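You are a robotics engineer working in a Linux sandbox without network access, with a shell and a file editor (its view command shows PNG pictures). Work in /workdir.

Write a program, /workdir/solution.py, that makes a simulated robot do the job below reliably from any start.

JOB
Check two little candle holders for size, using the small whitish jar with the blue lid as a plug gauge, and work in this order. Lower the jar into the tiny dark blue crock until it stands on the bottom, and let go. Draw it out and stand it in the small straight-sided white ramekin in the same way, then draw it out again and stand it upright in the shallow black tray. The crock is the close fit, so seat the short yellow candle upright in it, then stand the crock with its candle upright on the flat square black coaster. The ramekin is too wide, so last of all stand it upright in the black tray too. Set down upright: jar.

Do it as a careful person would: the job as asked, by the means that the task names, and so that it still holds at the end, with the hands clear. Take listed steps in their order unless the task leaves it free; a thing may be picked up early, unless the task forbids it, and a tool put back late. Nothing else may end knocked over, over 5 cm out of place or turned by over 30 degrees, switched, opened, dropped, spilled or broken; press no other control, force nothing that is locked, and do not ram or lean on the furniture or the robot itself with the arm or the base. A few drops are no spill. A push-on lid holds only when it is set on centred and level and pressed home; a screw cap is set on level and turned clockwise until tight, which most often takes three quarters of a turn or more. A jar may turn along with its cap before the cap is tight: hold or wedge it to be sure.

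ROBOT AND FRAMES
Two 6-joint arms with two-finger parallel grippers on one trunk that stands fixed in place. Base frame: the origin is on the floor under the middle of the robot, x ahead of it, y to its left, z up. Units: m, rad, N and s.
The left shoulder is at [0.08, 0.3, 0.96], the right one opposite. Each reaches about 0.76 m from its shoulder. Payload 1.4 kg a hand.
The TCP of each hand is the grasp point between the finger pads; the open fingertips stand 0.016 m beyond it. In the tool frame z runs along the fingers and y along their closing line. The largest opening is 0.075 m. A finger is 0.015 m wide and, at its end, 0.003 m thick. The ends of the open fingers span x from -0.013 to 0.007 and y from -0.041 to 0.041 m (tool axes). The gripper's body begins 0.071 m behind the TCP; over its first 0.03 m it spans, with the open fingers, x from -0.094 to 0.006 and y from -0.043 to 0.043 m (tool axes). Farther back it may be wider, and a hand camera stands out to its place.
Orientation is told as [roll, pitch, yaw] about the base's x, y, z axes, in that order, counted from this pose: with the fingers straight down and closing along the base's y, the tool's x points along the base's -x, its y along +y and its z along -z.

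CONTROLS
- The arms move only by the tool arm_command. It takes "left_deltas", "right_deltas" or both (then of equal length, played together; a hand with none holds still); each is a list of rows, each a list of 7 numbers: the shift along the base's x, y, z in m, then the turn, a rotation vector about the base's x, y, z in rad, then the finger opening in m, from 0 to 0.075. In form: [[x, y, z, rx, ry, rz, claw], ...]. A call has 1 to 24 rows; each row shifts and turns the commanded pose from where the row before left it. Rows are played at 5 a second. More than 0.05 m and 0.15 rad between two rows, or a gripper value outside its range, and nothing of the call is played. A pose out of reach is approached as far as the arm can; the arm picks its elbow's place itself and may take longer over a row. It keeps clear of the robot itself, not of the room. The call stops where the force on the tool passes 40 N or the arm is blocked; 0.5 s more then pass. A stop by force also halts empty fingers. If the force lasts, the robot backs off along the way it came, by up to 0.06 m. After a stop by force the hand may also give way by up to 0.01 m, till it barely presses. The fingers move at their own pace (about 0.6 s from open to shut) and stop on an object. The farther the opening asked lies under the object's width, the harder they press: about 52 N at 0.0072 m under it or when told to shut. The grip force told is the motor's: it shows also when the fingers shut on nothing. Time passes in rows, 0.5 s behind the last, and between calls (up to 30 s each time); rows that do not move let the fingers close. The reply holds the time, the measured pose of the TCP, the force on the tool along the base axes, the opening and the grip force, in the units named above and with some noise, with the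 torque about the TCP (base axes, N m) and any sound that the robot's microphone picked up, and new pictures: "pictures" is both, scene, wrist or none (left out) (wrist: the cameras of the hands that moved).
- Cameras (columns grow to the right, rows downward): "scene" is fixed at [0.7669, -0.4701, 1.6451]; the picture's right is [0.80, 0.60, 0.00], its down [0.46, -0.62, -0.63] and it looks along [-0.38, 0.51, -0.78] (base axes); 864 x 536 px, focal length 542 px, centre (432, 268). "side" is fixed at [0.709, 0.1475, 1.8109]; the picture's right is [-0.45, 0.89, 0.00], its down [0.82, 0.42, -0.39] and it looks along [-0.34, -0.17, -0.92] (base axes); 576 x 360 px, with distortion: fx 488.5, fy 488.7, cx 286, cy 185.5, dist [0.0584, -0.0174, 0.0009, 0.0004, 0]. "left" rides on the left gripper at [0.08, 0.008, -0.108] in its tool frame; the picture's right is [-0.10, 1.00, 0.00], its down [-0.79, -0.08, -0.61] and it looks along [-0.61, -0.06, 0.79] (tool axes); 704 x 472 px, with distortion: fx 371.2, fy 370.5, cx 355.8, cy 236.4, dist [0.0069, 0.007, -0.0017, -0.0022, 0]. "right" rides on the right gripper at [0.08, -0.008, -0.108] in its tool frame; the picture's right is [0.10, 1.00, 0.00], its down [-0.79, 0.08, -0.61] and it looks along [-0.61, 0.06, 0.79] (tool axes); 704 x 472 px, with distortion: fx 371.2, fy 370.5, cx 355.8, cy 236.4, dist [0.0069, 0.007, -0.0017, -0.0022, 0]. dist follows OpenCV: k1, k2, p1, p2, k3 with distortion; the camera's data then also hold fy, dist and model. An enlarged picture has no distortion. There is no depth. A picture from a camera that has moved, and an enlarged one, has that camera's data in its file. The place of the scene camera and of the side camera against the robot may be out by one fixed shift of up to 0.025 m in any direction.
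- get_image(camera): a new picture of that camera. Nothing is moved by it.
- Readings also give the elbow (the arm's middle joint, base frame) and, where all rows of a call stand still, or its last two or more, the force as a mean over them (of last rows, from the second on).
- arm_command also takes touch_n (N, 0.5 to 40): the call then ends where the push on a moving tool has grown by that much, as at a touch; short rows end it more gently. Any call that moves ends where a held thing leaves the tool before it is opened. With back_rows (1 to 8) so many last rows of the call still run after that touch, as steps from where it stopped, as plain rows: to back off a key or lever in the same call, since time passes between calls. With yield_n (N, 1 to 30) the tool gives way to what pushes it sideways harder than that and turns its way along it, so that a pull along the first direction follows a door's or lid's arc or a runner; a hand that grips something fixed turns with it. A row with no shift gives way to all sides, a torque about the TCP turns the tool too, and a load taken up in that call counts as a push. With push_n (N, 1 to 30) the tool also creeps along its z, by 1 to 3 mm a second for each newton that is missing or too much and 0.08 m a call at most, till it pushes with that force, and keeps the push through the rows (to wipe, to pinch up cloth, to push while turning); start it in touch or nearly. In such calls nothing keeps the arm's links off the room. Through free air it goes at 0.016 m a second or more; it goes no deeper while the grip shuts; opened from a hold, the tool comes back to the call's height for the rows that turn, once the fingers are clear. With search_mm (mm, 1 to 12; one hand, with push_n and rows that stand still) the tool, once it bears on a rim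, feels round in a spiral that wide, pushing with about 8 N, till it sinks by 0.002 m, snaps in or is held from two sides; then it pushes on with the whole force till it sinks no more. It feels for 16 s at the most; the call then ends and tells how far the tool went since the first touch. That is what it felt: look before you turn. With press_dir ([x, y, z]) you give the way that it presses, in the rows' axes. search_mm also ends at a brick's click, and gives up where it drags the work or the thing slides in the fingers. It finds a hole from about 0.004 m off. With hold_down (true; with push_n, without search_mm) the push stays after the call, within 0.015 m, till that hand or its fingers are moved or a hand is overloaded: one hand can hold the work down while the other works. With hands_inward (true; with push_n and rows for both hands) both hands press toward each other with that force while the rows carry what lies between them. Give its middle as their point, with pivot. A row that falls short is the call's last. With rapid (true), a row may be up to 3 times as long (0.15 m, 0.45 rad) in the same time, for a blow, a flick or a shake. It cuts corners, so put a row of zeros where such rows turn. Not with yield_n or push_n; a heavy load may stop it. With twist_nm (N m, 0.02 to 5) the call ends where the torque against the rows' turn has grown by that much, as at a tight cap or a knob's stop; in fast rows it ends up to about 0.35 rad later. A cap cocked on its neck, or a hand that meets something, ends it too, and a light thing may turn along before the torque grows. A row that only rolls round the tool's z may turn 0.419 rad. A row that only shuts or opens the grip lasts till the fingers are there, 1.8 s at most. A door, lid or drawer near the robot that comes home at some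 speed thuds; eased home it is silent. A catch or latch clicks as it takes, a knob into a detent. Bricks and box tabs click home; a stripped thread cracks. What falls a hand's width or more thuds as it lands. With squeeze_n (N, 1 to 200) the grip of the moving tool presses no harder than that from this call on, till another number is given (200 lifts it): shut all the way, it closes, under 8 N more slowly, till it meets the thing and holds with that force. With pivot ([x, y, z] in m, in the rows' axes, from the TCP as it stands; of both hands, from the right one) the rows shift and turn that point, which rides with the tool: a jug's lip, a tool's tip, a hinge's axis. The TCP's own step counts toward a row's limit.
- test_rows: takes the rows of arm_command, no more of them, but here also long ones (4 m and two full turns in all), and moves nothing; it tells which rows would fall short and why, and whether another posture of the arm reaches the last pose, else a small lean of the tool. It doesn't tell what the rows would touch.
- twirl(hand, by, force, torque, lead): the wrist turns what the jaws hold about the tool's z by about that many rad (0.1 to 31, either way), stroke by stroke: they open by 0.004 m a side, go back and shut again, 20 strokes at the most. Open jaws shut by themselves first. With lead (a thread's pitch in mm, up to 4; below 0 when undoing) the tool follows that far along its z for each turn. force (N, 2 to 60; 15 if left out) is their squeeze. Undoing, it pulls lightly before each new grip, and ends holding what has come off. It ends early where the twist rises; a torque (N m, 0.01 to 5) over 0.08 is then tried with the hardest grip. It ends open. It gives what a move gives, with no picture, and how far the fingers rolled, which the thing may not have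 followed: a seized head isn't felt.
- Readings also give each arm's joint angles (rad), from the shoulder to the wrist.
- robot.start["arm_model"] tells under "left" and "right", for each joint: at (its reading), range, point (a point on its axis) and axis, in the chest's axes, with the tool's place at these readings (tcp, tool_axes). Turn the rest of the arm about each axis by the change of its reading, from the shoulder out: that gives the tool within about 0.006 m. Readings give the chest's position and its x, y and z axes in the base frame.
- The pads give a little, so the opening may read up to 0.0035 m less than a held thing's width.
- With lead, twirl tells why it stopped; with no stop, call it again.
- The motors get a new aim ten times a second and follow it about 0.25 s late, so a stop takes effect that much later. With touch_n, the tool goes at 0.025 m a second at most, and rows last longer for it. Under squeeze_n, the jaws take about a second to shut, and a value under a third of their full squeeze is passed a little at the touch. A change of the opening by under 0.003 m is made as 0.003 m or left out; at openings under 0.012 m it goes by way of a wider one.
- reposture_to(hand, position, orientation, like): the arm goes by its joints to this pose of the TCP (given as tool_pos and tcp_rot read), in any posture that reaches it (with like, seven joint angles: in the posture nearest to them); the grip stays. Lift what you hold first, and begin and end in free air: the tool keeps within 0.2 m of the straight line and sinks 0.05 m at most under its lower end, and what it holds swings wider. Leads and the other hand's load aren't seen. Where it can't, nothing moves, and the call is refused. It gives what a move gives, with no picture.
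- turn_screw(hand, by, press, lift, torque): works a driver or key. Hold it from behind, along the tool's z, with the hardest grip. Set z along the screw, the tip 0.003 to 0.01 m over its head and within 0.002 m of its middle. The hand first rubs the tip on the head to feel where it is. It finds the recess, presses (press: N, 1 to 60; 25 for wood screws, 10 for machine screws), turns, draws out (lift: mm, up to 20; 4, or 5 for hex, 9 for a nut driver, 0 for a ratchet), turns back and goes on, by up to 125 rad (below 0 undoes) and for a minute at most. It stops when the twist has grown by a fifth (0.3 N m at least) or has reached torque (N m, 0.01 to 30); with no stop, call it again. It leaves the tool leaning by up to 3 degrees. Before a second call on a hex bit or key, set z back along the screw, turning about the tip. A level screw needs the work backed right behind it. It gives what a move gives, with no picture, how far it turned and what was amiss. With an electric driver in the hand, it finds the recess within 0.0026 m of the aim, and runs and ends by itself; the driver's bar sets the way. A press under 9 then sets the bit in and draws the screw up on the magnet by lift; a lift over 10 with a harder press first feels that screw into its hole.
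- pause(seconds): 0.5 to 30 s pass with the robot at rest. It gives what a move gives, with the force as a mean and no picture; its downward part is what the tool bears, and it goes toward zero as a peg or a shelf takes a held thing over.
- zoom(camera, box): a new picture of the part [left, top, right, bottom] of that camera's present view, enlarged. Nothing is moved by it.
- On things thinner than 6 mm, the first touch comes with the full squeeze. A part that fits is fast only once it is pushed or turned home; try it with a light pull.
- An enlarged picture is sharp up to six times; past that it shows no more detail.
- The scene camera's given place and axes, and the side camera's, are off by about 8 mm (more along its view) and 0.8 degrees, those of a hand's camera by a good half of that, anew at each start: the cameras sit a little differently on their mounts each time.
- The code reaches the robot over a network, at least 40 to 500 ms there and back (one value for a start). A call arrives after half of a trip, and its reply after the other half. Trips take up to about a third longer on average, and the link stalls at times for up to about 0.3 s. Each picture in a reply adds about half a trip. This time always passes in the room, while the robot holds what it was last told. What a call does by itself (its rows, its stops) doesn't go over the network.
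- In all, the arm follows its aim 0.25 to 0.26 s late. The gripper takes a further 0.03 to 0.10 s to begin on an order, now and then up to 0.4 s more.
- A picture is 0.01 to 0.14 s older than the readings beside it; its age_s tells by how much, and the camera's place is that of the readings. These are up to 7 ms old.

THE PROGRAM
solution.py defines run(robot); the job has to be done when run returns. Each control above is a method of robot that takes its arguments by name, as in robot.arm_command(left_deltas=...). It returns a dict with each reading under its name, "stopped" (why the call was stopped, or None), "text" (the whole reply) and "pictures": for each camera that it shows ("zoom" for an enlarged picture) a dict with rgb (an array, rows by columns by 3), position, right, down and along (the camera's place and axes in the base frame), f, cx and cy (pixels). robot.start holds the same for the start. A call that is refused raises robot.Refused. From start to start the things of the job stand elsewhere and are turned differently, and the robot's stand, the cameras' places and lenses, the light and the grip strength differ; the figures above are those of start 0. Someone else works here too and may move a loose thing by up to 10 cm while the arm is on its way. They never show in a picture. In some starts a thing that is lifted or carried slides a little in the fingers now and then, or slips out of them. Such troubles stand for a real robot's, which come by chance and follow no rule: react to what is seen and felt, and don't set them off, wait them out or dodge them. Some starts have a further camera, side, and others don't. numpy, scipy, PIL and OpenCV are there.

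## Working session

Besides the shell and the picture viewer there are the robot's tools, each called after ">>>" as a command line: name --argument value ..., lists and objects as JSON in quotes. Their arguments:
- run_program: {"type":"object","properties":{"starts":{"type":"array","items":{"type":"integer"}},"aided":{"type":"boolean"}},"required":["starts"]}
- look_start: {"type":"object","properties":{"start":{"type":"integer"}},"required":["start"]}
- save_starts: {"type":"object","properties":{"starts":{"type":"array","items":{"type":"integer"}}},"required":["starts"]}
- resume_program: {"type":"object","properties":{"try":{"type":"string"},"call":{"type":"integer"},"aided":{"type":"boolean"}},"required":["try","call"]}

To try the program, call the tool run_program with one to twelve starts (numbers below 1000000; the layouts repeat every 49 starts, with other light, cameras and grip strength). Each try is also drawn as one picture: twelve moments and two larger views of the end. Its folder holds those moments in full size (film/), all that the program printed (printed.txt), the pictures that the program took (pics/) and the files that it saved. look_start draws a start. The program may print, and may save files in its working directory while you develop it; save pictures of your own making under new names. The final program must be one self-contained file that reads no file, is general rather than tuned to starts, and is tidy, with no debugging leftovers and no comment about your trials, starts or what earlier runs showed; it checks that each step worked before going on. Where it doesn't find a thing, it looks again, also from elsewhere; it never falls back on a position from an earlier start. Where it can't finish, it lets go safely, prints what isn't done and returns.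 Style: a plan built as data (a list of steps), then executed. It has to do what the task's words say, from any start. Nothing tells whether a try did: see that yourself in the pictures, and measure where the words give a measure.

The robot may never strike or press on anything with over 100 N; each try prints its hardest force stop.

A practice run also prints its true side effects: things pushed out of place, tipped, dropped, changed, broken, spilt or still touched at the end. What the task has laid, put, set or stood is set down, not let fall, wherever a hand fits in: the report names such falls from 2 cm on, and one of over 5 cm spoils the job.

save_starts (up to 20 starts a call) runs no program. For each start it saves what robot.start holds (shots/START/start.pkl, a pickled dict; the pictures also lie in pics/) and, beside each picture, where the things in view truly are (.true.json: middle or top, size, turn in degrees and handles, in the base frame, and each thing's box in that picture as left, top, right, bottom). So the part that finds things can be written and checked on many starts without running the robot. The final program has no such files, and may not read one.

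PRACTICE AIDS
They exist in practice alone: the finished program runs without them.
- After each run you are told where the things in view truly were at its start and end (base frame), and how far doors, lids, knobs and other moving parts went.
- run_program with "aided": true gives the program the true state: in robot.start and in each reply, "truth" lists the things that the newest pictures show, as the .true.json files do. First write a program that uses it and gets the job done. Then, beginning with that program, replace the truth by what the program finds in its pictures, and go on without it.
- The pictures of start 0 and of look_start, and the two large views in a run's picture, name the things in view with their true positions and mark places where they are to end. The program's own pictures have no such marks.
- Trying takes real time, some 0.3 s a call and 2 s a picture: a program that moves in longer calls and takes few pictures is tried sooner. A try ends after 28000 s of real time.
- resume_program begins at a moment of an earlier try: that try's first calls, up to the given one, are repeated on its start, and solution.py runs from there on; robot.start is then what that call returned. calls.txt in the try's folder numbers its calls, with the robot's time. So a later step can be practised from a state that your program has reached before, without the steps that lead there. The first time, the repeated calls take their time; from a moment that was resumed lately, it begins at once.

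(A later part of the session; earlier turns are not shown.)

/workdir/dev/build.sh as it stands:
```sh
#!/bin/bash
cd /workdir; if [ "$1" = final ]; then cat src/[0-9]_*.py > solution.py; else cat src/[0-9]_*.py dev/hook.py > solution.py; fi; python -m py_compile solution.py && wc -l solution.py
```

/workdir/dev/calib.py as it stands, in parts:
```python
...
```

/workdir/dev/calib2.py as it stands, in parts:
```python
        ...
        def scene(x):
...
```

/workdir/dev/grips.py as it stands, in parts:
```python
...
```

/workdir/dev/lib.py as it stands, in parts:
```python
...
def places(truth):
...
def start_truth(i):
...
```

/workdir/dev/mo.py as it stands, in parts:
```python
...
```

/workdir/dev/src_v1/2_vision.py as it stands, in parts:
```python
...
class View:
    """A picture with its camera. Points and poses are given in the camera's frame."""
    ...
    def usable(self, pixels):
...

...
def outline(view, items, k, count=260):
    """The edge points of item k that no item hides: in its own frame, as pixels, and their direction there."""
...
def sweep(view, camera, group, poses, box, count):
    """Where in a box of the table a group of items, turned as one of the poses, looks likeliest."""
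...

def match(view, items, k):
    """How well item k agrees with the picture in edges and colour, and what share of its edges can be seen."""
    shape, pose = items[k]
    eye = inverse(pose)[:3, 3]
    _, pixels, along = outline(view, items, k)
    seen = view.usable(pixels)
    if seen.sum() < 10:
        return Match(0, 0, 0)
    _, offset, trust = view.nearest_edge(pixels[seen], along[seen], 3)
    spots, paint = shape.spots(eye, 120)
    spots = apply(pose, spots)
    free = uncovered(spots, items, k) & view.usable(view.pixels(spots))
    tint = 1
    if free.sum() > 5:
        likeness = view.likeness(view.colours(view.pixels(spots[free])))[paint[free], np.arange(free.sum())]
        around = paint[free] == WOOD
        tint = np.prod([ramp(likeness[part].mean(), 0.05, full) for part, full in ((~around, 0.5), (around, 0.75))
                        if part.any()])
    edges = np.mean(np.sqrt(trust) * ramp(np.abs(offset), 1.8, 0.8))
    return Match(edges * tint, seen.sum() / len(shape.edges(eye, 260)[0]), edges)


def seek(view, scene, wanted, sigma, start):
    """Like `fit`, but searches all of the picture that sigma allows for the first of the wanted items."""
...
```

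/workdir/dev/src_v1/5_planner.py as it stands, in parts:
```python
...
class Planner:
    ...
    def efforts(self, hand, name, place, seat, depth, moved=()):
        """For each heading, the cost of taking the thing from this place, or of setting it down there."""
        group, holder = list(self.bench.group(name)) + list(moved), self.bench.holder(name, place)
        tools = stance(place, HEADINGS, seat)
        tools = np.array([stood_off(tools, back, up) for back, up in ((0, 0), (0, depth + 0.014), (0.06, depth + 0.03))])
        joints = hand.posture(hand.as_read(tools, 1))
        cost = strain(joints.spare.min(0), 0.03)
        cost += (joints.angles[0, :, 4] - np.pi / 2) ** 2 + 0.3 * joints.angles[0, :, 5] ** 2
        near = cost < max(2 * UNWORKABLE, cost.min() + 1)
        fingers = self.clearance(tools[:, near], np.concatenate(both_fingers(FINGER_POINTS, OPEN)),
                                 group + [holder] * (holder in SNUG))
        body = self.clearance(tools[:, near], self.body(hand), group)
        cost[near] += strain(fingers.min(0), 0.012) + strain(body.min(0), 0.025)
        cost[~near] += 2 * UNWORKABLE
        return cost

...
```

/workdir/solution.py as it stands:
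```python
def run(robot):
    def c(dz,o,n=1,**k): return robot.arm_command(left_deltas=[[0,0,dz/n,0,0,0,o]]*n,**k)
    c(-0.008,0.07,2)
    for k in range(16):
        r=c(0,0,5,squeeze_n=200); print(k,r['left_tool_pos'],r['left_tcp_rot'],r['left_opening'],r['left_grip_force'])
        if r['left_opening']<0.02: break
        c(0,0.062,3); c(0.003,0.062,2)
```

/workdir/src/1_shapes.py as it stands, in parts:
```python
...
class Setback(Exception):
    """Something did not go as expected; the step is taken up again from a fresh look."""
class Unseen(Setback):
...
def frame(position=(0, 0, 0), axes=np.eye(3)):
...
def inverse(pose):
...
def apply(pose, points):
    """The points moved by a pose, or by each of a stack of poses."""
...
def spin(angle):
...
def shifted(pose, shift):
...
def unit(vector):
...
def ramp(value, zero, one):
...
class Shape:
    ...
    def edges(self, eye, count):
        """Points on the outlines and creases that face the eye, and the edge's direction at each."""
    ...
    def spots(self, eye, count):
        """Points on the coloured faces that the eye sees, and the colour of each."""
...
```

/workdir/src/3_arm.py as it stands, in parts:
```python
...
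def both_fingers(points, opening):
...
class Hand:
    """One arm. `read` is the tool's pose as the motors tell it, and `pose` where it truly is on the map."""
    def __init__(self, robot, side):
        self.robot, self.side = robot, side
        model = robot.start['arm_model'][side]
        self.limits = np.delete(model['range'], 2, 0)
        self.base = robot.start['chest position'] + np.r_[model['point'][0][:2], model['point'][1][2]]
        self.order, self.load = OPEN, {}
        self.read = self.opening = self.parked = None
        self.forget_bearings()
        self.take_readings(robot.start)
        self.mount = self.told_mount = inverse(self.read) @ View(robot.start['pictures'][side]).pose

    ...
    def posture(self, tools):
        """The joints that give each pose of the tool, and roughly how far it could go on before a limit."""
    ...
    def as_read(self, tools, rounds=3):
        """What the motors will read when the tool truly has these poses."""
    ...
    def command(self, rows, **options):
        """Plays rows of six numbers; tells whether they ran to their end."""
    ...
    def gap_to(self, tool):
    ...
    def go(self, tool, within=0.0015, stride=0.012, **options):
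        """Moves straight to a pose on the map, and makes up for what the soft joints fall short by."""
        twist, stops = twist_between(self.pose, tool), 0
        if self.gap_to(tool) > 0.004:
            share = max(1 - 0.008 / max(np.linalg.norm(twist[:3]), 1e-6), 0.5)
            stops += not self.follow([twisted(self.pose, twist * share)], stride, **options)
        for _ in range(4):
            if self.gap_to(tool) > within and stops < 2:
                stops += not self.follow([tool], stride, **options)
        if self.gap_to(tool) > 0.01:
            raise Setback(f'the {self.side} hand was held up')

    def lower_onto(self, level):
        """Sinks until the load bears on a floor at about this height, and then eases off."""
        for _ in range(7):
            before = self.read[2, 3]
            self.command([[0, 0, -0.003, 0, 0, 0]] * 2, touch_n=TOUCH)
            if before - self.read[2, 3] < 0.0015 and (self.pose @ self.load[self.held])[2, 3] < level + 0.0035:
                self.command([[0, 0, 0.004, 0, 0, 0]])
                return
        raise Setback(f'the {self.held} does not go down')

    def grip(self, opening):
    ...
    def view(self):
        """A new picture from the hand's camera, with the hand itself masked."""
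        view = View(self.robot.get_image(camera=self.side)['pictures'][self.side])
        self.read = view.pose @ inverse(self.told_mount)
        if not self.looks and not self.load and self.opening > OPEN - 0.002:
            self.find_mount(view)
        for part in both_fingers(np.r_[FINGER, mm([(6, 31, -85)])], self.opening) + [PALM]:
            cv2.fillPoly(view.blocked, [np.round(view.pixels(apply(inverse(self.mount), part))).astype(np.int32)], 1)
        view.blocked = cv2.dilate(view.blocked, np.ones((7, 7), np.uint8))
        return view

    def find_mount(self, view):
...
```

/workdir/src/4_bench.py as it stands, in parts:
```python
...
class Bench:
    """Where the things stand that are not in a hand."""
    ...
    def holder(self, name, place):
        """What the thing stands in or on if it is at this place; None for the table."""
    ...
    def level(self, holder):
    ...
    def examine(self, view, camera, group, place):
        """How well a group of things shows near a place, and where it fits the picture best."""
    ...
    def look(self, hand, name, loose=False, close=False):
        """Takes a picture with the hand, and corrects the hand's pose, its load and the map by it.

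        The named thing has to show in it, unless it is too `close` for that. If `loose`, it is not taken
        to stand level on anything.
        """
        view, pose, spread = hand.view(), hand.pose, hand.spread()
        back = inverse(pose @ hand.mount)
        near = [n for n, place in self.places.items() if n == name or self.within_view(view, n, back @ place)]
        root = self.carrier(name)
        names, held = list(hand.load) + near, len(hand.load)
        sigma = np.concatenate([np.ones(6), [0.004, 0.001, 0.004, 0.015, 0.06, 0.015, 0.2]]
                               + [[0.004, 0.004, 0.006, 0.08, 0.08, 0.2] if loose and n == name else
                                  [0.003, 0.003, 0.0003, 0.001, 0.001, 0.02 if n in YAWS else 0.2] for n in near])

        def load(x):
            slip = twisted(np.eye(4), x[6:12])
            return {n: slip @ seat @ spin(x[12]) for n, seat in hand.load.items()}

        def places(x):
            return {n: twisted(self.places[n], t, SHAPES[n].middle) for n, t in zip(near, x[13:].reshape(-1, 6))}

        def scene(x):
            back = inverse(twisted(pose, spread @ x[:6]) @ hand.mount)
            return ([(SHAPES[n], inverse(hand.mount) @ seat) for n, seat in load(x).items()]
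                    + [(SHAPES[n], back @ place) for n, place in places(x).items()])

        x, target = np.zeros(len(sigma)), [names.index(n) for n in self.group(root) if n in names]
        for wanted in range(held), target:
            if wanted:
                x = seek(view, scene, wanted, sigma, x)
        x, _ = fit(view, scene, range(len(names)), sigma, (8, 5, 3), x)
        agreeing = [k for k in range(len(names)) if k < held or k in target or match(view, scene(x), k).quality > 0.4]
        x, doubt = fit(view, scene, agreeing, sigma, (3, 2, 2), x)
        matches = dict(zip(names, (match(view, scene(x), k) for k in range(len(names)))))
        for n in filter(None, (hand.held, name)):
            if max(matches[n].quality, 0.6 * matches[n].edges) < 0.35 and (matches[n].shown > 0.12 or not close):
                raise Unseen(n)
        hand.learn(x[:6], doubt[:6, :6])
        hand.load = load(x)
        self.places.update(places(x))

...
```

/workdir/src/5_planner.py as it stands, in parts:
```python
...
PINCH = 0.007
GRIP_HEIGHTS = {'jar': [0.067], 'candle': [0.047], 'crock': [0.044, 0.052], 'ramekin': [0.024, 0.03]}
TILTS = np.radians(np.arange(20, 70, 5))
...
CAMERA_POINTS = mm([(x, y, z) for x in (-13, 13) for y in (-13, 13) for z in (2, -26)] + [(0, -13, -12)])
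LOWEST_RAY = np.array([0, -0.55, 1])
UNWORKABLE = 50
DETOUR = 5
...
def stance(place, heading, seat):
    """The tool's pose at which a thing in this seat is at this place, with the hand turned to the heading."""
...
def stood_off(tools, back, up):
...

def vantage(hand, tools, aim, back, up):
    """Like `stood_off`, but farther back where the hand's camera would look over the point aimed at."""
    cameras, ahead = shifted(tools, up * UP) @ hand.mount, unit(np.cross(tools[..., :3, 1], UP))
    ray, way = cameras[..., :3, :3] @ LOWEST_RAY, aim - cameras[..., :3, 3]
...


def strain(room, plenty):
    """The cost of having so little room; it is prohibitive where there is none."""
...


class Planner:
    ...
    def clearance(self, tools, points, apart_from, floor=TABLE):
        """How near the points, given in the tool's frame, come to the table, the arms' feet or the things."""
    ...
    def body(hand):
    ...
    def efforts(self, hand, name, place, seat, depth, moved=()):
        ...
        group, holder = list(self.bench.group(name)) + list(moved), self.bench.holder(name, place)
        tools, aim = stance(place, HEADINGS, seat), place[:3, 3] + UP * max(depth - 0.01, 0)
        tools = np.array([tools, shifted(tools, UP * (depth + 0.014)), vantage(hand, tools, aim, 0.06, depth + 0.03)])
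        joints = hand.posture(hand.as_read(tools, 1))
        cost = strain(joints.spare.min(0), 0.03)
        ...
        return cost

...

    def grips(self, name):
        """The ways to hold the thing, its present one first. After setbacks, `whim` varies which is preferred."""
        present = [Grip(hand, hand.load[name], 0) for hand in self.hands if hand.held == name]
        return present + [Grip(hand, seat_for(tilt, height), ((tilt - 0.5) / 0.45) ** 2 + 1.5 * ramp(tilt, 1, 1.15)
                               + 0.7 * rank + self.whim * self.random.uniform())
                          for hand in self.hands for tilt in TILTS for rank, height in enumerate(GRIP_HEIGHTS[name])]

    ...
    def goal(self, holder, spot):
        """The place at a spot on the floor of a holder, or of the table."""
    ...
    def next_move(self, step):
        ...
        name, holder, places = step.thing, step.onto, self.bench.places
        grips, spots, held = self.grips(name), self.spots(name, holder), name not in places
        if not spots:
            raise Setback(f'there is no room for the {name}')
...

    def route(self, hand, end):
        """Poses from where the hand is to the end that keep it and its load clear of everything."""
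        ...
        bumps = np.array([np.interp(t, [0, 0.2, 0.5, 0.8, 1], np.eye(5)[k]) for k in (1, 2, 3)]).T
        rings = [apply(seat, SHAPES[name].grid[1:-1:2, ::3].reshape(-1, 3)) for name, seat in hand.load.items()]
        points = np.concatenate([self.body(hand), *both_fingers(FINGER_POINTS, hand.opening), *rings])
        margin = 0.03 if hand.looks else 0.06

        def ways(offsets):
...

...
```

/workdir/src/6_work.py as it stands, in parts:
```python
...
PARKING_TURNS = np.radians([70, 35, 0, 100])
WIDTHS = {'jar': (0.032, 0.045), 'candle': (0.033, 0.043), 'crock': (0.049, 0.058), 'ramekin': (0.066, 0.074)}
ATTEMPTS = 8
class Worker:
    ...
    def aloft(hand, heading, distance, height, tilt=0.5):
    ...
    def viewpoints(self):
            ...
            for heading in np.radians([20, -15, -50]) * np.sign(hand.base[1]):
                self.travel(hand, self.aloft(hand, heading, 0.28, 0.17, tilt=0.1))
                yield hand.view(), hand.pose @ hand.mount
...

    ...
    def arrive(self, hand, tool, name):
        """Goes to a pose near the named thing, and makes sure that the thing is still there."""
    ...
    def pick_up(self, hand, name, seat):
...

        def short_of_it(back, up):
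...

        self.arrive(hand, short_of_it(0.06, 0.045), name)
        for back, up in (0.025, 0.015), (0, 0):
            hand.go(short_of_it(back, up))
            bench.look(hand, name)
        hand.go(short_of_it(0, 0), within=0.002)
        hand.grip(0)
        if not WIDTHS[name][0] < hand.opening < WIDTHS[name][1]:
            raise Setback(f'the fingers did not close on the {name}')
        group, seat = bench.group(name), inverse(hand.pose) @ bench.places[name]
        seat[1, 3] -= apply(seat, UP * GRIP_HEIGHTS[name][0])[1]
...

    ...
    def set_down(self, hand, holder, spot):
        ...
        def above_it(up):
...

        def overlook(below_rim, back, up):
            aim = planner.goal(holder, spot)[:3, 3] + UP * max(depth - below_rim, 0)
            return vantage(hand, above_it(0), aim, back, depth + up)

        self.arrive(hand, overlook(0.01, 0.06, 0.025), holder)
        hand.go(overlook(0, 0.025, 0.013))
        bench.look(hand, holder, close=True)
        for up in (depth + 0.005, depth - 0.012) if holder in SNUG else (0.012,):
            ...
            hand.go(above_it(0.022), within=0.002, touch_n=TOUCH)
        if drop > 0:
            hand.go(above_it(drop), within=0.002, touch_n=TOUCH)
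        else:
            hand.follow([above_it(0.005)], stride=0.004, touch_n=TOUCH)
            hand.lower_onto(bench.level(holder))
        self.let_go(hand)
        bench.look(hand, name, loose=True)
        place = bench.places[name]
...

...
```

```bash
cd /workdir && python dev/grips.py '00[79]*' ramekin; python dev/grips.py '00[79]*' crock;  grep -n "^L\|MOVE\|SETB" runs/009_start3/dbg.txt | tail -28 | cut -c1-220; python - <<'E'
import json,glob
for f in glob.glob('/workdir/shots/3/pics/*scene*.true.json'):
    for t in json.load(open(f))['things']: print(t)
E
```

```text
tip 8.5 open 66.6 axisz 19.3 off 2.1 tilt 29 009_start3/looks/052
tip 10.2 open 70.8 axisz 21.0 off 0.3 tilt 40 009_start5/looks/045
tip 12.5 open 69.8 axisz 23.3 off 1.6 tilt 35 009_start6/looks/045
tip 12.6 open 66.7 axisz 23.0 off 0.9 tilt 50 007_start1/looks/047
tip 12.6 open 69.1 axisz 23.2 off 1.5 tilt 45 007_start2/looks/047
tip 13.4 open 70.3 axisz 24.3 off 1.5 tilt 35 009_start8/looks/051
tip 13.5 open 67.9 axisz 24.3 off 1.1 tilt 35 009_start3/looks/045
tip 13.7 open 69.2 axisz 24.2 off 0.2 tilt 49 009_start4/looks/051
tip 30.6 open 54.6 axisz 41.4 off 2.3 tilt 38 009_start5/looks/038
tip 32.8 open 54.1 axisz 42.9 off 0.6 tilt 54 009_start4/looks/044
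tip 33.0 open 54.6 axisz 43.9 off 0.7 tilt 35 009_start3/looks/038
tip 33.6 open 53.9 axisz 44.4 off 1.0 tilt 30 009_start6/looks/038
tip 34.5 open 54.3 axisz 45.2 off 2.6 tilt 40 007_start2/looks/040
tip 34.7 open 54.0 axisz 44.9 off 0.6 tilt 54 009_start8/looks/044
tip 34.8 open 55.1 axisz 45.1 off 2.8 tilt 50 007_start1/looks/039
175:L31 c168 r crock: can 0.94/0.8 cro 0.49/0.6 | jump[1.0 0.4 0.7][0.0 0.0 -0.0] slip[0.2 0.0 -0.3] lean0.1 rel[0.9 0.5 58.3] true[3 0 60] 0.3s 
180:L32 c173 r crock: can 0.83/0.6 cro 0.72/0.7 | jump[1.0 0.1 0.4][-0.0 -0.0 0.0] slip[0.1 -0.0 -0.2] lean0.1 rel[2.0 -0.9 40.2] true[2 0 41] 0.3s 
189:L33 c182 r candle: cro 0.73/1.0 can 0.92/0.5 | jump[0.0 -1.1 0.4][0.1 0.0 -0.1] z6.7 lean0.4 0.2s 
190:MOVE right crock > coaster [0 0 0] tilt 35 effort 0.1
193:L34 c185 r crock: cro 0.70/1.0 can 0.90/0.5 | jump[0.9 0.1 0.8][0.2 -0.2 0.0] 0.2s 
199:L35 c191 r crock: cro 0.82/1.0 can 0.60/0.5 | jump[-0.5 1.2 0.9][-0.0 -0.3 -0.1] 0.2s 
202:L36 c194 r crock: cro 0.85/1.0 can 0.51/0.5 | jump[1.1 1.0 0.8][0.2 -0.1 0.1] 0.3s 
212:L37 c204 r coaster: cro 0.88/0.8 can 0.15/0.5 coa 0.80/0.6 | jump[-4.5 -1.3 3.2][-0.3 0.1 -0.2] slip[-0.2 0.3 -1.4] lean1.0 rel[-67.3 -0.8 60.7] true[-58 -3 53] 0.5s 
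215:L38 c207 r coaster: cro 0.87/0.8 can 0.20/0.5 coa 0.80/0.7 | jump[2.9 -1.6 -2.8][0.0 -0.0 0.1] slip[0.0 0.0 -0.1] lean0.2 rel[-18.2 -3.6 42.2] true[-15 -3 39] 0.4s 
221:L39 c213 r coaster: cro 0.89/0.8 can 0.19/0.5 coa 0.94/0.5 | jump[0.1 0.2 1.0][0.4 -0.2 0.0] slip[-0.2 -0.0 0.2] lean0.5 rel[0.1 0.7 43.7] true[3 1 40] 0.4s 
228:L40 c220 r crock: coa 0.94/0.7 cro 0.83/1.0 can 0.30/0.4 | jump[-1.6 0.8 -0.1][0.2 -0.2 0.1] z12.8 lean0.4 0.4s 
229:MOVE left ramekin > tray [-45 0 0] tilt 35 effort 0.1
234:L41 c225 l ramekin: ram 0.83/1.0 tra 0.77/0.2 | jump[3.5 -2.1 -2.8][0.1 0.2 -0.1] 0.2s 
240:L42 c231 l ramekin: ram 0.76/1.0 tra 0.74/0.1 | jump[-0.5 -2.0 0.2][-0.0 0.1 -0.0] 0.2s 
243:L43 c234 l ramekin: ram 0.60/0.8 | jump[0.1 -0.0 0.6][-0.1 -0.2 0.1] 0.2s 
249:L44 c240 l tray: ram 0.69/0.8 tra 0.87/0.7 jar 0.62/0.3 | jump[-0.8 3.0 0.8][-0.2 -0.0 0.2] slip[-0.7 0.2 0.5] lean1.1 rel[-84.3 -33.9 50.1] true[-83 -35 47] 0.5s 
252:L45 c243 l tray: ram 0.68/0.8 tra 0.86/0.7 jar 0.57/0.6 | jump[-0.9 0.5 1.4][-0.2 -0.2 0.1] slip[0.0 -0.0 -0.0] lean0.3 rel[-49.5 -38.1 44.4] true[-47 -38 41] 0.4s 
255:L46 c246 l tray: ram 0.72/0.8 tra 0.95/0.6 jar 0.56/0.5 | jump[0.0 -0.0 0.7][-0.2 0.0 -0.0] slip[-0.3 0.1 0.4] lean0.3 rel[-22.3 -39.1 20.3] true[-21 -39 17] 0.4s 
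264:L47 c255 l ramekin: tra 0.74/0.8 jar 0.56/0.4 ram 0.80/1.0 | jump[0.4 0.5 0.0][-0.4 0.0 0.2] z8.1 lean0.3 0.4s 
265:SETBACK c255 the ramekin does not stand right
268:MOVE left ramekin > tray [-45 0 0] tilt 30 effort 0.0
271:L48 c260 l ramekin: tra 0.90/0.8 jar 0.43/0.3 ram 0.83/1.0 | jump[-0.4 0.9 0.5][-0.1 -0.2 0.1] 0.4s 
274:L49 c263 l ramekin: tra 0.88/0.7 jar 0.11/0.4 ram 0.78/1.0 | jump[0.2 -0.8 1.4][-0.1 0.0 -0.0] 0.4s 
277:L50 c266 l ramekin: tra 0.84/0.4 jar 0.47/0.5 ram 0.58/0.8 | jump[0.0 -1.6 0.9][-0.1 0.1 -0.1] 0.4s 
288:L51 c277 l tray: ram 0.48/0.8 tra 0.86/0.8 jar 0.54/0.3 | jump[-0.7 1.8 -1.4][-0.1 0.0 0.1] slip[-0.4 0.0 -0.3] lean0.2 rel[-82.1 -33.8 61.4] true[-80 -35 58] 0.5s 
291:L52 c280 l tray: ram 0.45/0.8 tra 0.86/0.7 jar 0.54/0.5 | jump[-0.3 -0.9 0.8][0.1 -0.1 0.1] slip[-0.1 -0.0 0.1] lean0.5 rel[-47.2 -40.9 44.5] true[-45 -41 41] 0.5s 
297:L53 c286 l tray: ram 0.45/0.8 tra 0.95/0.6 jar 0.43/0.4 | jump[0.3 -0.8 0.2][-0.1 -0.1 -0.1] slip[-0.3 -0.0 0.3] lean0.3 rel[-20.5 -40.0 20.2] true[-20 -40 18] 0.5s 
303:L54 c292 l ramekin: tra 0.82/0.9 jar 0.45/0.2 ram 0.86/1.0 | jump[-0.8 1.1 0.2][-0.1 -0.1 0.2] z7.8 lean0.5 0.4s 
{'name': 'miniature jar', 'centre': [0.492, -0.083, 0.917], 'size': [0.042, 0.042, 0.075], 'yaw': 9.0, 'tilt': 0, 'foot_top_z': [0.88, 0.955], 'box': [437, 231, 458, 268]}
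{'name': 'blue pot', 'top': [0.621, -0.273, 0.886], 'size': [0.033, 0.033], 'yaw': 147.0}
{'name': 'ramekin', 'top': [0.604, 0.132, 0.888], 'size': [0.042, 0.042], 'yaw': 96.0}
{'name': 'black drip tray', 'centre': [0.523, 0.319, 0.892], 'size': [0.22, 0.13, 0.025], 'yaw': -120.0, 'tilt': 0, 'foot_top_z': [0.88, 0.905], 'box': [250, 347, 374, 460]}
{'name': 'votive candle', 'centre': [0.568, -0.055, 0.905], 'size': [0.04, 0.04, 0.05], 'yaw': 82.0, 'tilt': 0, 'foot_top_z': [0.88, 0.93], 'box': [399, 233, 419, 262]}
{'name': 'miniature blue crock', 'centre': [0.621, -0.273, 0.908], 'size': [0.056, 0.055, 0.055], 'yaw': 147.0, 'tilt': 0, 'foot_top_z': [0.88, 0.935], 'box': [428, 156, 453, 189]}
{'name': 'slate coaster', 'centre': [0.449, -0.327, 0.884], 'size': [0.09, 0.09, 0.008], 'yaw': 30.0, 'tilt': 0, 'foot_top_z': [0.88, 0.888], 'box': [498, 178, 534, 209]}
{'name': 'ramekin', 'centre': [0.604, 0.132, 0.897], 'size': [0.072, 0.072, 0.035], 'yaw': 96.0, 'tilt': 0, 'foot_top_z': [0.88, 0.915], 'box': [324, 287, 362, 327]}
{'name': 'canning table middle drawer', 'centre': [0.606, 0.35, 0.743], 'handles': [[0.408, 0.35, 0.758]], 'moves': 'slides', 'axis': [-1.0, 0.0, 0.0], 'now': 0.0, 'shut_open': [0.0, 0.36], 'box': [317, 438, 388, 536]}
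{'name': 'canning table right drawer', 'centre': [0.606, -0.243, 0.743], 'handles': [[0.408, -0.243, 0.758]], 'moves': 'slides', 'axis': [-1.0, 0.0, 0.0], 'now': 0.0, 'shut_open': [0.0, 0.36], 'box': [439, 219, 534, 357]}
{'name': 'half-frozen pork cube', 'centre': [0.737, 0.403, 0.898], 'size': [0.027, 0.027, 0.027], 'yaw': 150.0, 'tilt': 0, 'foot_top_z': [0.885, 0.912], 'box': [188, 371, 208, 392]}
```

```bash
cd /workdir && rm -rf dev/src_v2 && cp -r src dev/src_v2 && python - <<'E'
import re
def sub(f,a,b,n=1):
    s=open(f).read(); assert s.count(a)>=1,(f,a); assert n!=1 or s.count(a)==1,(f,a,s.count(a)); open(f,'w').write(s.replace(a,b))
V,A,B,P,W=['src/%s.py'%n for n in ('2_vision','3_arm','4_bench','5_planner','6_work')]

# ---- vision: share shown
sub(V,'''def match(view, items, k):''','''def share_shown(view, items, k):
    shape, pose = items[k]
    return view.usable(outline(view, items, k, 80)[1]).sum() / max(len(shape.edges(inverse(pose)[:3, 3], 80)[0]), 1)


def match(view, items, k):''')
sub(V,'''    eye = inverse(pose)[:3, 3]
    _, pixels, along = outline(view, items, k)''','''    _, pixels, along = outline(view, items, k)''')
sub(V,"shape.spots(eye, 120)","shape.spots(inverse(pose)[:3, 3], 120)")
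sub(V,"seen.sum() / len(shape.edges(eye, 260)[0]), edges)","share_shown(view, items, k), edges)")

# ---- look
sub(B,'''        names, held = list(hand.load) + near, len(hand.load)
''','''        seats, names, held = hand.load, list(hand.load) + near, len(hand.load)
''')
sub(B,"for n, seat in hand.load.items()}\n\n        def places","for n, seat in seats.items()}\n\n        def places")
sub(B,'''        for wanted in range(held), target:
            if wanted:
                x = seek(view, scene, wanted, sigma, x)
''','''        if held:
            seats = load(seek(view, scene, range(held), sigma, x))
        if target and close and share_shown(view, scene(x), target[0]) < 0.25:
            name = None
        elif target:
            x = seek(view, scene, target, sigma, x)
''')
sub(B,'''        matches = dict(zip(names, (match(view, scene(x), k) for k in range(len(names)))))
        for n in filter(None, (hand.held, name)):
            if max(matches[n].quality, 0.6 * matches[n].edges) < 0.35 and (matches[n].shown > 0.12 or not close):
                raise Unseen(n)
''','''        for n in filter(None, (hand.held, name)):
            agreement = match(view, scene(x), names.index(n))
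            if max(agreement.quality, 0.6 * agreement.edges) < 0.35:
                raise Unseen(n)
''')

# ---- arm
sub(A,'''        self.read = self.opening = self.parked = None
''','''        self.read = self.opening = self.parked = self.last_view = None
''')
sub(A,'''        view.blocked = cv2.dilate(view.blocked, np.ones((7, 7), np.uint8))
        return view''','''        view.blocked = cv2.dilate(view.blocked, np.ones((7, 7), np.uint8))
        self.last_view = view
        return view''')
sub(A,'''        for _ in range(4):
            if self.gap_to(tool) > within''','''        for _ in range(4 if within > 0.001 else 7):
            if self.gap_to(tool) > within''')
sub(A,'''        for _ in range(7):
            before = self.read[2, 3]
            self.command([[0, 0, -0.003, 0, 0, 0]] * 2, touch_n=TOUCH)
            if before - self.read[2, 3] < 0.0015 and (self.pose @ self.load[self.held])[2, 3] < level + 0.0035:
                self.command([[0, 0, 0.004, 0, 0, 0]])
                return
        raise Setback(f'the {self.held} does not go down')
''','''        idle = 0
        for _ in range(10):
            before = self.read[2, 3]
            self.command([[0, 0, -0.003, 0, 0, 0]] * 2, touch_n=TOUCH)
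            idle = idle + 1 if before - self.read[2, 3] < 0.0015 else 0
            down = (self.pose @ self.load[self.held])[2, 3] < level + 0.0035
            if idle > (0 if down else 3):
                break
        self.command([[0, 0, 0.004, 0, 0, 0]] * max(idle, 1))
        if not down:
            raise Setback(f'the {self.held} does not go down')
''')

# ---- planner
sub(P,"GRIP_HEIGHTS = {'jar': [0.067],","FINGERTIP = 0.011\nGRIP_HEIGHTS = {'jar': [0.05, 0.063],")
sub(P,"LOWEST_RAY = np.array([0, -0.55, 1])\n","")
s=open(P).read(); i=s.index('def vantage'); j=s.index('def strain'); open(P,'w').write(s[:i]+s[j:])
sub(P,'''        tools, aim = stance(place, HEADINGS, seat), place[:3, 3] + UP * max(depth - 0.01, 0)
        tools = np.array([tools, shifted(tools, UP * (depth + 0.014)), vantage(hand, tools, aim, 0.06, depth + 0.03)])
''','''        tools = stance(place, HEADINGS, seat)
        tools = np.array([tools, shifted(tools, UP * (depth + 0.014)), stood_off(tools, 0.06, depth + 0.03)])
''')
sub(P,'''    def grips(self, name):
        """The ways to hold the thing, its present one first. After setbacks, `whim` varies which is preferred."""
''','''    def grips(self, name, holders=()):
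        """The ways to hold the thing above the rims of the holders, its present one first.

        After setbacks, `whim` varies which is preferred.
        """
        rim = max([SHAPES[holder].height - SHAPES[holder].floor for holder in holders if holder in SNUG], default=0)
        heights = [height for height in GRIP_HEIGHTS[name] if height - FINGERTIP > rim] or GRIP_HEIGHTS[name][-1:]
''')
sub(P,'''                               + 0.7 * rank + self.whim * self.random.uniform())
                          for hand in self.hands for tilt in TILTS for rank, height in enumerate(GRIP_HEIGHTS[name])]''',
'''                               + 1.5 * rank + self.whim * self.random.uniform())
                          for hand in self.hands for tilt in TILTS for rank, height in enumerate(heights)]''')
sub(P,'''        grips, spots, held = self.grips(name), self.spots(name, holder), name not in places
''','''        spots, held = self.spots(name, holder), name not in places
        grips = self.grips(name, [holder] if held else [holder, self.bench.holder(name, places[name])])
''')
sub(P,'''    def route(self, hand, end):''','''    def hull(self, hand):
        """Points on the hand and its load, in the tool's frame."""
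        rings = [apply(seat, SHAPES[name].grid[1:-1:2, ::3].reshape(-1, 3)) for name, seat in hand.load.items()]
        return np.concatenate([self.body(hand), *both_fingers(FINGER_POINTS, hand.opening), *rings])

    def outlook(self, hand, tool, holder):
        """The shift from a pose just above a holder to one where the hand's camera sees it past the load."""
        aside = tool[:3, 1]
        shifts = np.array([back * unit(np.cross(UP, aside)) + side * aside + up * UP for up in (0.012, 0.03)
                           for back in (0.03, 0.06, 0.09, 0.12) for side in (0, -0.03, 0.03, -0.06, 0.06)])
        tools = shifted(tool, np.multiply.outer([1, 0.75, 0.5], shifts))
        cost = (strain(self.clearance(tools, self.hull(hand), [holder]).min(0), 0.02)
                + strain(hand.posture(hand.as_read(tools, 1)).spare.min(0), 0.02) + 10 * np.linalg.norm(shifts, axis=1))
        for k, back in enumerate(inverse(tools[0] @ hand.mount) if holder else ()):
            items = ([(SHAPES[name], back @ self.bench.places[name]) for name in [holder, *self.bench.places.keys() - {holder}]]
                     + [(SHAPES[name], inverse(hand.mount) @ seat) for name, seat in hand.load.items()])
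            cost[k] += 8 * ramp(share_shown(hand.last_view, items, 0), 0.7, 0.1) ** 2
        return shifts[cost.argmin()]

    def route(self, hand, end):''')
sub(P,'''        rings = [apply(seat, SHAPES[name].grid[1:-1:2, ::3].reshape(-1, 3)) for name, seat in hand.load.items()]
        points = np.concatenate([self.body(hand), *both_fingers(FINGER_POINTS, hand.opening), *rings])
        margin = 0.03 if hand.looks else 0.06
''','''        points, margin = self.hull(hand), 0.03 if hand.looks else 0.06
''')

# ---- work
sub(W,"WIDTHS = {'jar': (0.032, 0.045), 'candle': (0.033, 0.043), 'crock': (0.049, 0.058), 'ramekin': (0.066, 0.074)}",
      "WIDTHS = {'jar': (0.04, 0.044), 'candle': (0.037, 0.042), 'crock': (0.052, 0.058), 'ramekin': (0.065, 0.0735)}")
sub(W,'''        for back, up in (0.025, 0.015), (0, 0):
            hand.go(short_of_it(back, up))
            bench.look(hand, name)
        hand.go(short_of_it(0, 0), within=0.002)
        hand.grip(0)
        if not WIDTHS[name][0] < hand.opening < WIDTHS[name][1]:
            raise Setback(f'the fingers did not close on the {name}')
''','''        hand.go(short_of_it(0.025, 0.015))
        bench.look(hand, name)
        hand.go(short_of_it(0, 0), within=0.002)
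        (narrowest, widest), up = WIDTHS[name], 0
        for tries_left in 3, 2, 1, 0:
            bench.look(hand, name)
            hand.go(short_of_it(0, up), within=0.001)
            hand.grip(0)
            if narrowest - 0.003 * (not tries_left) < hand.opening < widest:
                break
            if not tries_left or hand.opening < EMPTY:
                raise Setback(f'the fingers did not close on the {name}')
            up += 0.002 if hand.opening >= widest else -0.002
            hand.grip(OPEN)
''')
sub(W,'''        def overlook(below_rim, back, up):
            aim = planner.goal(holder, spot)[:3, 3] + UP * max(depth - below_rim, 0)
            return vantage(hand, above_it(0), aim, back, depth + up)

        self.arrive(hand, overlook(0.01, 0.06, 0.025), holder)
        hand.go(overlook(0, 0.025, 0.013))
''','''        outlook = planner.outlook(hand, above_it(depth + 0.013), holder)
        self.arrive(hand, shifted(above_it(depth + 0.013), outlook), holder)
        hand.go(shifted(above_it(depth + 0.011), 0.45 * outlook))
''')
sub(W,'''        if drop > 0:
            hand.go''','''        if drop > 0.003:
            hand.go''')
sub(W,"hand.lower_onto(bench.level(holder))","hand.lower_onto(bench.level(holder) + max(drop, 0))")
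sub(W,"bench.look(hand, name, loose=True)","bench.look(hand, name, loose=True, close=True)")
E
cat > dev/reach.py <<'E'
from lib import *
import types
rb=types.SimpleNamespace(start=load(0)); H=Hand(rb,'left')
print(H.limits)
for h in (0.1,0.14,0.17,0.2):
    for d in (0.2,0.25,0.3,0.35):
        print(h,d,' '.join('%.0f'%(1000*H.posture(Worker.aloft(H,0,d,h,t)).spare) for t in (0,0.1,0.2,0.3,0.4,0.5)))
E
cd dev && python reach.py
```

```text
[[-2.58309  3.01942]
 [-1.53589  2.05949]
 [ 0.03491  3.05433]
 [-1.53589  1.53589]
 [ 0.03491  3.10669]
 [-2.05949  2.05949]]
0.1 0.2 19 26 33 40 47 55
0.1 0.25 19 28 37 46 56 65
0.1 0.3 15 26 37 48 60 71
0.1 0.35 7 21 34 47 60 73
0.14 0.2 3 10 18 25 33 40
0.14 0.25 3 12 21 31 40 50
0.14 0.3 -1 10 21 33 44 55
0.14 0.35 -12 3 17 30 44 57
0.17 0.2 -9 -2 6 14 22 30
0.17 0.25 -10 -0 9 19 29 38
0.17 0.3 -15 -3 9 20 32 43
0.17 0.35 -30 -12 3 17 31 45
0.2 0.2 -22 -14 -6 3 11 20
0.2 0.25 -23 -13 -3 7 17 27
0.2 0.3 -31 -18 -5 7 19 31
0.2 0.35 -57 -34 -14 3 18 32
```

```bash
cd /workdir && sed -i 's/self.aloft(hand, heading, 0.28, 0.17, tilt=0.1)/self.aloft(hand, heading, 0.28, 0.15, tilt=0.25)/' src/6_work.py && cat > dev/t8.py <<'E'
from lib import *
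import sys,time,types
CAM=pickle.load(open('cams.pkl','rb'))
res=[]
for i in range(int(sys.argv[1]),40,2):
    s=load(i); P=start_truth(i); rb=types.SimpleNamespace(start=s); B=Bench(rb,[]); v=View(s['pictures']['scene']); out=[]
    for n,sh in SHAPES.items():
        g={n:np.eye(4)}; poses=frame(UP*TABLE)@spin(YAWS.get(n,np.zeros(1))); R=[]
        for p in sweep(v,v.pose,[(sh,np.eye(4))],poses,AREA,5):
            q,f=B.examine(v,v.pose,g,p)
            e=np.linalg.norm(v.pixels(apply(inverse(v.pose)@f,sh.middle))-v.pixels(apply(inverse(CAM[i,'scene'])@P[n],sh.middle)))
            R.append((e<6,q))
        out.append((n,max([q for ok,q in R if ok],default=0),max([q for ok,q in R if not ok],default=0)))
    print(i,' '.join('%s %.2f %.2f'%o for o in out),flush=True)
E
cd dev && export OMP_NUM_THREADS=1 && (python t8.py 0 > /tmp/a0 & python t8.py 1 > /tmp/a1; wait); cat /tmp/a0 /tmp/a1 | python -c "
import sys,numpy as np
L=[l.split() for l in sys.stdin]
for k in range(6):
    t=sorted((float(l[2+3*k]),l[0]) for l in L); f=sorted((float(l[3+3*k]),l[0]) for l in L)
    print(L[0][1+3*k],'true lowest',t[:5],'false highest',f[-5:])
"
```

```text
crock true lowest [(0.73, '1'), (0.73, '29'), (0.74, '33'), (0.74, '5'), (0.74, '6')] false highest [(0.47, '18'), (0.47, '5'), (0.48, '3'), (0.5, '0'), (0.5, '13')]
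ramekin true lowest [(0.92, '13'), (0.92, '14'), (0.92, '27'), (0.92, '6'), (0.93, '20')] false highest [(0.54, '20'), (0.55, '23'), (0.55, '4'), (0.58, '1'), (0.58, '13')]
jar true lowest [(0.76, '1'), (0.77, '27'), (0.79, '18'), (0.81, '0'), (0.81, '14')] false highest [(0.58, '13'), (0.58, '9'), (0.59, '1'), (0.63, '0'), (0.68, '12')]
candle true lowest [(0.82, '35'), (0.9, '21'), (0.91, '30'), (0.92, '38'), (0.93, '15')] false highest [(0.59, '37'), (0.6, '21'), (0.64, '20'), (0.64, '29'), (0.69, '4')]
tray true lowest [(0.0, '21'), (0.0, '35'), (0.35, '10'), (0.56, '27'), (0.59, '38')] false highest [(0.52, '31'), (0.54, '17'), (0.56, '11'), (0.59, '21'), (0.8, '1')]
coaster true lowest [(0.58, '3'), (0.79, '26'), (0.81, '27'), (0.83, '14'), (0.89, '24')] false highest [(0.49, '16'), (0.51, '32'), (0.55, '18'), (0.56, '23'), (0.89, '1')]
```

```bash
cd /workdir/dev && grep -h "^1 \|^21 \|^35 \|^10 \|^27 \|^38 \|^3 \|^12 " /tmp/a0 /tmp/a1; python mo.py /tmp/m.png 2 0.9 ../shots/1/pics/*scene.png ../shots/21/pics/*scene.png ../shots/35/pics/*scene.png ../shots/10/pics/*scene.png
```

```text
10 crock 0.75 0.40 ramekin 0.99 0.35 jar 0.92 0.46 candle 0.97 0.15 tray 0.35 0.44 coaster 1.00 0.43
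12 crock 0.76 0.45 ramekin 0.96 0.52 jar 0.90 0.68 candle 0.95 0.48 tray 0.89 0.47 coaster 1.00 0.39
38 crock 0.89 0.38 ramekin 0.97 0.40 jar 0.85 0.48 candle 0.92 0.45 tray 0.59 0.40 coaster 1.00 0.32
1 crock 0.73 0.40 ramekin 0.97 0.58 jar 0.76 0.59 candle 1.00 0.52 tray 0.63 0.80 coaster 1.00 0.89
3 crock 0.79 0.48 ramekin 0.99 0.42 jar 0.91 0.53 candle 0.98 0.57 tray 0.62 0.38 coaster 0.58 0.42
21 crock 0.81 0.44 ramekin 0.96 0.50 jar 0.81 0.52 candle 0.90 0.60 tray 0.00 0.59 coaster 0.99 0.46
27 crock 0.79 0.40 ramekin 0.92 0.48 jar 0.77 0.51 candle 1.00 0.54 tray 0.56 0.36 coaster 0.81 0.40
35 crock 0.77 0.35 ramekin 0.97 0.33 jar 0.87 0.42 candle 0.82 0.37 tray 0.00 0.46 coaster 0.94 0.40
```

View /tmp/m.png

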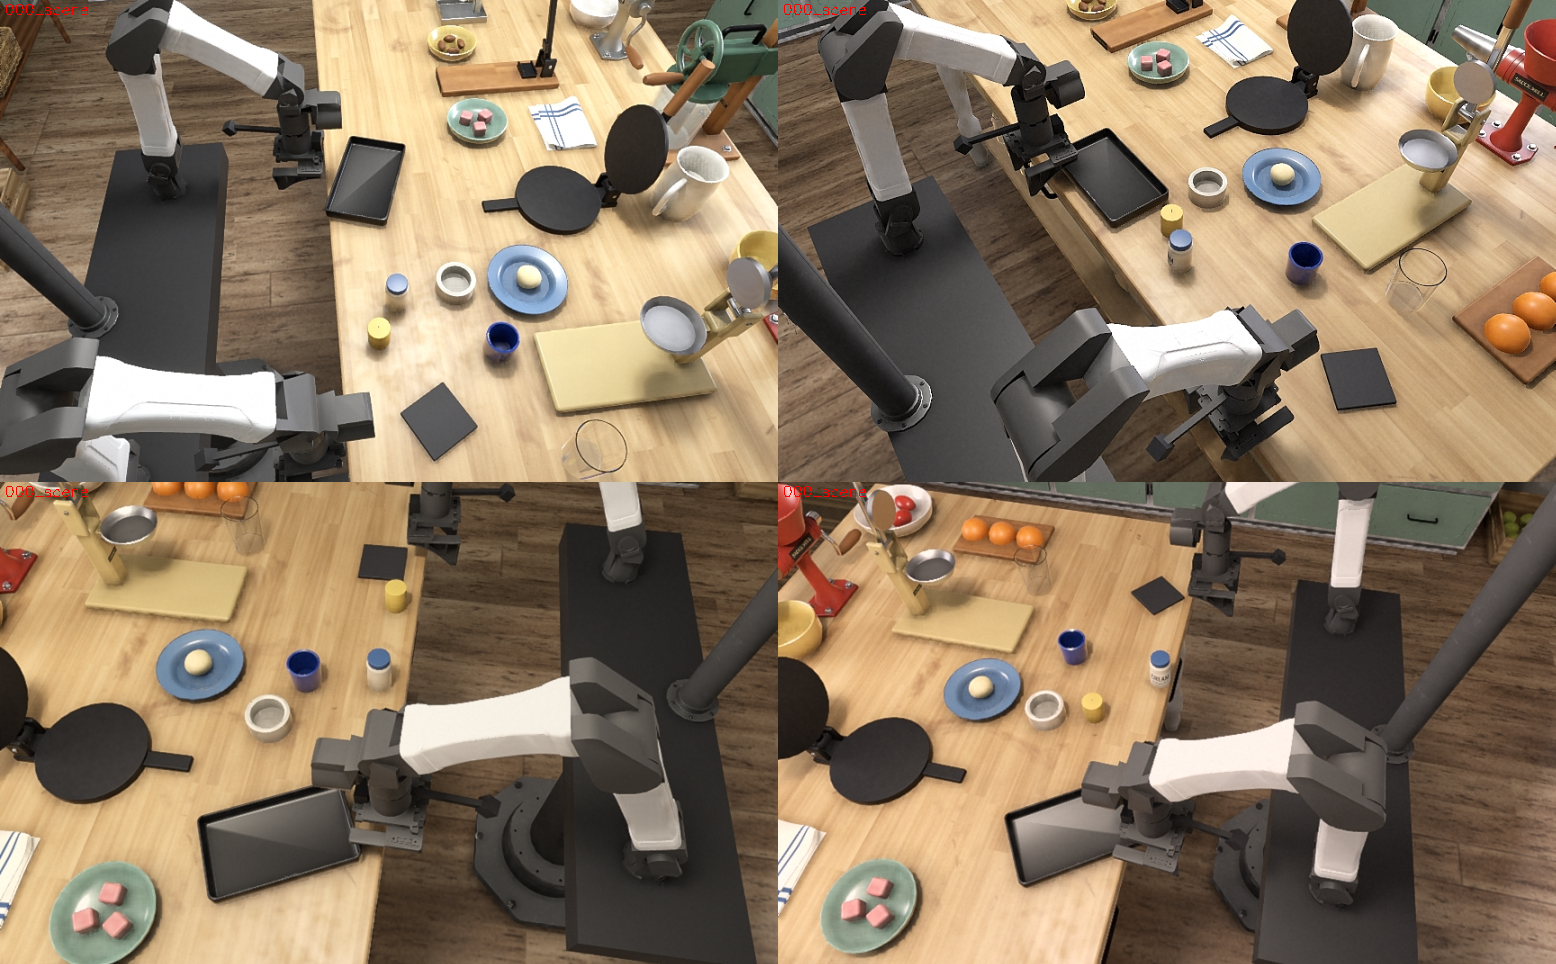

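```bash
cd /workdir && dev/build.sh && cd dev && export OMP_NUM_THREADS=1 && (python tp.py 0 > /tmp/a0 & python tp.py 1 > /tmp/a1; wait); cat /tmp/a0 /tmp/a1 | sort -n
```

```text
1418 solution.py
0 42 3s Rjar>cro40:0,0 Rjar>ram40:0,0 Ljar>tra55:0,0 Rcan>cro40:0,0 Rcro>coa30:0,0 Lram>tra50:0,0
1 45 3s Rjar>cro55:0,0 Rjar>ram55:0,0 Rjar>tra55:0,0 Rcan>cro55:0,0 Rcro>coa50:0,0 Lram>tra50:0,0
2 41 3s Rjar>cro30:0,0 Rjar>ram50:0,0 Ljar>tra45:0,0 Rcan>cro30:0,0 Rcro>coa40:0,0 Lram>tra40:0,0
3 55 3s Rjar>cro45:0,0 Rjar>ram65:0,1 Ljar>tra40:0,0 Rcan>cro40:0,0 Rcro>coa35:0,0 Lram>tra35:0,0
4 42 2s Rjar>cro65:0,0 Rjar>ram65:0,2 Ljar>tra55:0,0 Rcan>cro60:0,0 Rcro>coa55:0,0 Lram>tra50:1,0
5 29 2s Rjar>cro50:0,0 Rjar>ram50:0,0 Ljar>tra45:0,0 Rcan>cro45:0,0 Rcro>coa40:0,0 Lram>tra40:0,0
6 29 3s Rjar>cro35:0,0 Rjar>ram55:0,0 Ljar>tra40:0,0 Rcan>cro35:0,0 Rcro>coa30:0,0 Lram>tra30:0,0
7 35 3s Rjar>cro50:0,0 Ljar>ram55:0,0 Ljar>tra45:0,0 Rcan>cro50:0,0 Rcro>coa45:0,0 Lram>tra40:0,0
8 40 4s Rjar>cro60:0,1 Lram>___45:0,0 Rjar>ram60:1,0 Ljar>tra35:0,0 Rcan>cro60:0,0 Rcro>coa55:0,0 Lram>tra30:0,0
9 36 3s Rjar>cro40:0,0 Ljar>ram45:0,0 Ljar>tra30:0,0 Rcan>cro35:0,0 Rcro>coa30:0,0 Lram>tra30:0,0
10 51 3s Rjar>cro50:0,0 Ljar>ram60:1,0 Ljar>tra45:0,0 Rcan>cro50:0,0 Rcro>coa45:0,0 Lram>tra40:0,0
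11 56 3s Rjar>cro55:0,0 Rjar>ram55:0,0 Ljar>tra45:0,0 Rcan>cro50:0,0 Rcro>coa45:0,0 Lram>tra40:0,0
12 43 2s Rjar>cro60:0,0 Rjar>ram60:0,0 Ljar>tra45:0,0 Rcan>cro55:0,1 Rcro>coa55:0,0 Lram>tra40:0,0
13 32 2s Ljar>cro50:0,0 Ljar>ram50:0,0 Ljar>tra45:0,0 Lcan>cro50:0,0 Rcro>coa60:1,0 Lram>tra40:0,0
14 30 3s Rjar>cro55:0,0 Rjar>ram60:0,0 Ljar>tra40:0,0 Rcan>cro55:0,0 Rcro>coa50:0,0 Lram>tra35:0,0
15 18 3s Rjar>cro45:0,0 Rjar>ram45:0,0 Ljar>tra30:0,0 Rcan>cro45:0,0 Rcro>coa35:0,0 Lram>tra30:0,0
16 36 3s Rjar>cro35:0,0 Rjar>ram55:0,0 Ljar>tra45:0,0 Rcan>cro30:0,0 Rcro>coa30:0,0 Lram>tra40:0,0
17 53 3s Rjar>cro55:0,1 Rjar>ram55:1,0 Ljar>tra50:0,0 Rcan>cro55:0,0 Rcro>coa50:0,0 Lram>tra45:0,0
18 39 3s Ljar>cro35:0,0 Ljar>ram45:0,0 Ljar>tra45:0,0 Rcan>cro30:0,0 Rcro>coa40:0,0 Lram>tra40:0,0
19 39 6s Rcro>___65:6,3 Rjar>cro55:0,0 Ljar>ram60:0,0 Ljar>tra50:0,0 Rcan>cro40:0,0 Rcro>coa30:0,0 Lram>tra45:0,0
20 27 2s Rjar>cro55:0,0 Ljar>ram65:0,0 Ljar>tra50:0,0 Rcan>cro50:0,0 Rcro>coa45:0,0 Lram>tra45:0,0
21 23 3s Rjar>cro40:0,0 Rjar>ram55:0,0 Ljar>tra40:0,0 Rcan>cro40:0,0 Rcro>coa35:0,0 Lram>tra35:0,0
22 39 2s Rjar>cro40:0,0 Rjar>ram50:0,0 Ljar>tra55:0,0 Rcan>cro40:0,0 Rcro>coa30:0,0 Lram>tra50:0,0
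23 24 2s Ljar>cro45:0,0 Ljar>ram45:0,0 Ljar>tra30:0,0 Lcan>cro45:0,0 Rcro>coa50:0,0 Lram>tra30:0,0
24 25 2s Rjar>cro55:0,0 Rjar>ram65:0,0 Ljar>tra40:0,0 Rcan>cro50:0,0 Rcro>coa45:0,0 Lram>tra35:0,0
25 62 7s Rcro>___65:5,3 Ljar>cro45:0,0 Ljar>ram60:0,0 Ljar>tra60:0,0 Lcan>cro35:0,0 Rcro>coa55:0,0 Lram>tra50:0,0
26 20 2s Rjar>cro60:0,0 Rjar>ram65:0,3 Ljar>tra50:0,0 Rcan>cro55:0,1 Rcro>coa50:0,0 Lram>tra45:0,0
27 33 2s Ljar>cro55:0,0 Ljar>ram55:0,0 Ljar>tra50:0,0 Rcan>cro50:0,0 Rcro>coa45:0,0 Lram>tra45:0,0
28 35 3s Rjar>cro55:0,0 Rjar>ram55:0,0 Ljar>tra30:0,0 Rcan>cro55:0,0 Rcro>coa50:0,0 Lram>tra30:0,0
29 34 2s Ljar>cro60:0,0 Ljar>ram60:0,0 Ljar>tra50:0,0 Lcan>cro60:0,0 Rcro>coa60:1,0 Lram>tra45:0,0
30 49 2s Rjar>cro45:0,0 Rjar>ram50:0,0 Ljar>tra30:0,0 Rcan>cro45:0,0 Rcro>coa45:0,0 Lram>tra30:0,0
31 62 3s Ljar>cro45:0,0 Ljar>ram50:0,0 Ljar>tra45:0,0 Lcan>cro45:0,0 Rcro>coa55:0,0 Lram>tra40:0,0
32 22 3s Ljar>cro30:0,0 Ljar>ram30:0,0 Ljar>tra30:0,0 Lcan>cro30:0,0 Lcro>coa35:0,0 Lram>tra30:0,0
33 44 3s Rjar>cro55:0,0 Rjar>ram55:0,0 Ljar>tra30:0,0 Rcan>cro50:0,0 Rcro>coa45:0,0 Lram>tra30:0,0
34 49 11s Rcro>___65:8,8 Rjar>cro65:0,3 Rjar>ram65:3,2 Ljar>tra50:0,0 Rcro>___60:3,1 Rcan>cro40:0,0 Rcro>coa35:0,0 Lram>tra45:0,0
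35 34 2s Ljar>cro55:0,0 Ljar>ram55:0,0 Ljar>tra50:0,0 Lcan>cro50:0,0 Rcro>coa55:1,0 Lram>tra45:0,0
36 50 3s Rjar>cro45:0,0 Ljar>ram60:0,0 Ljar>tra45:0,0 Rcan>cro45:0,0 Rcro>coa40:0,0 Lram>tra40:0,0
37 49 3s Rjar>cro50:0,0 Ljar>ram55:0,0 Ljar>tra30:0,0 Rcan>cro45:0,0 Rcro>coa40:0,0 Lram>tra30:0,0
38 37 2s Rjar>cro65:0,1 Rjar>ram65:1,0 Ljar>tra50:0,0 Rcan>cro60:1,3 Rcro>coa60:1,0 Lram>tra45:0,0
39 55 3s Rjar>cro50:0,0 Rjar>ram55:0,1 Ljar>tra40:0,0 Rcan>cro50:0,0 Rcro>coa45:0,0 Lram>tra30:0,0
```

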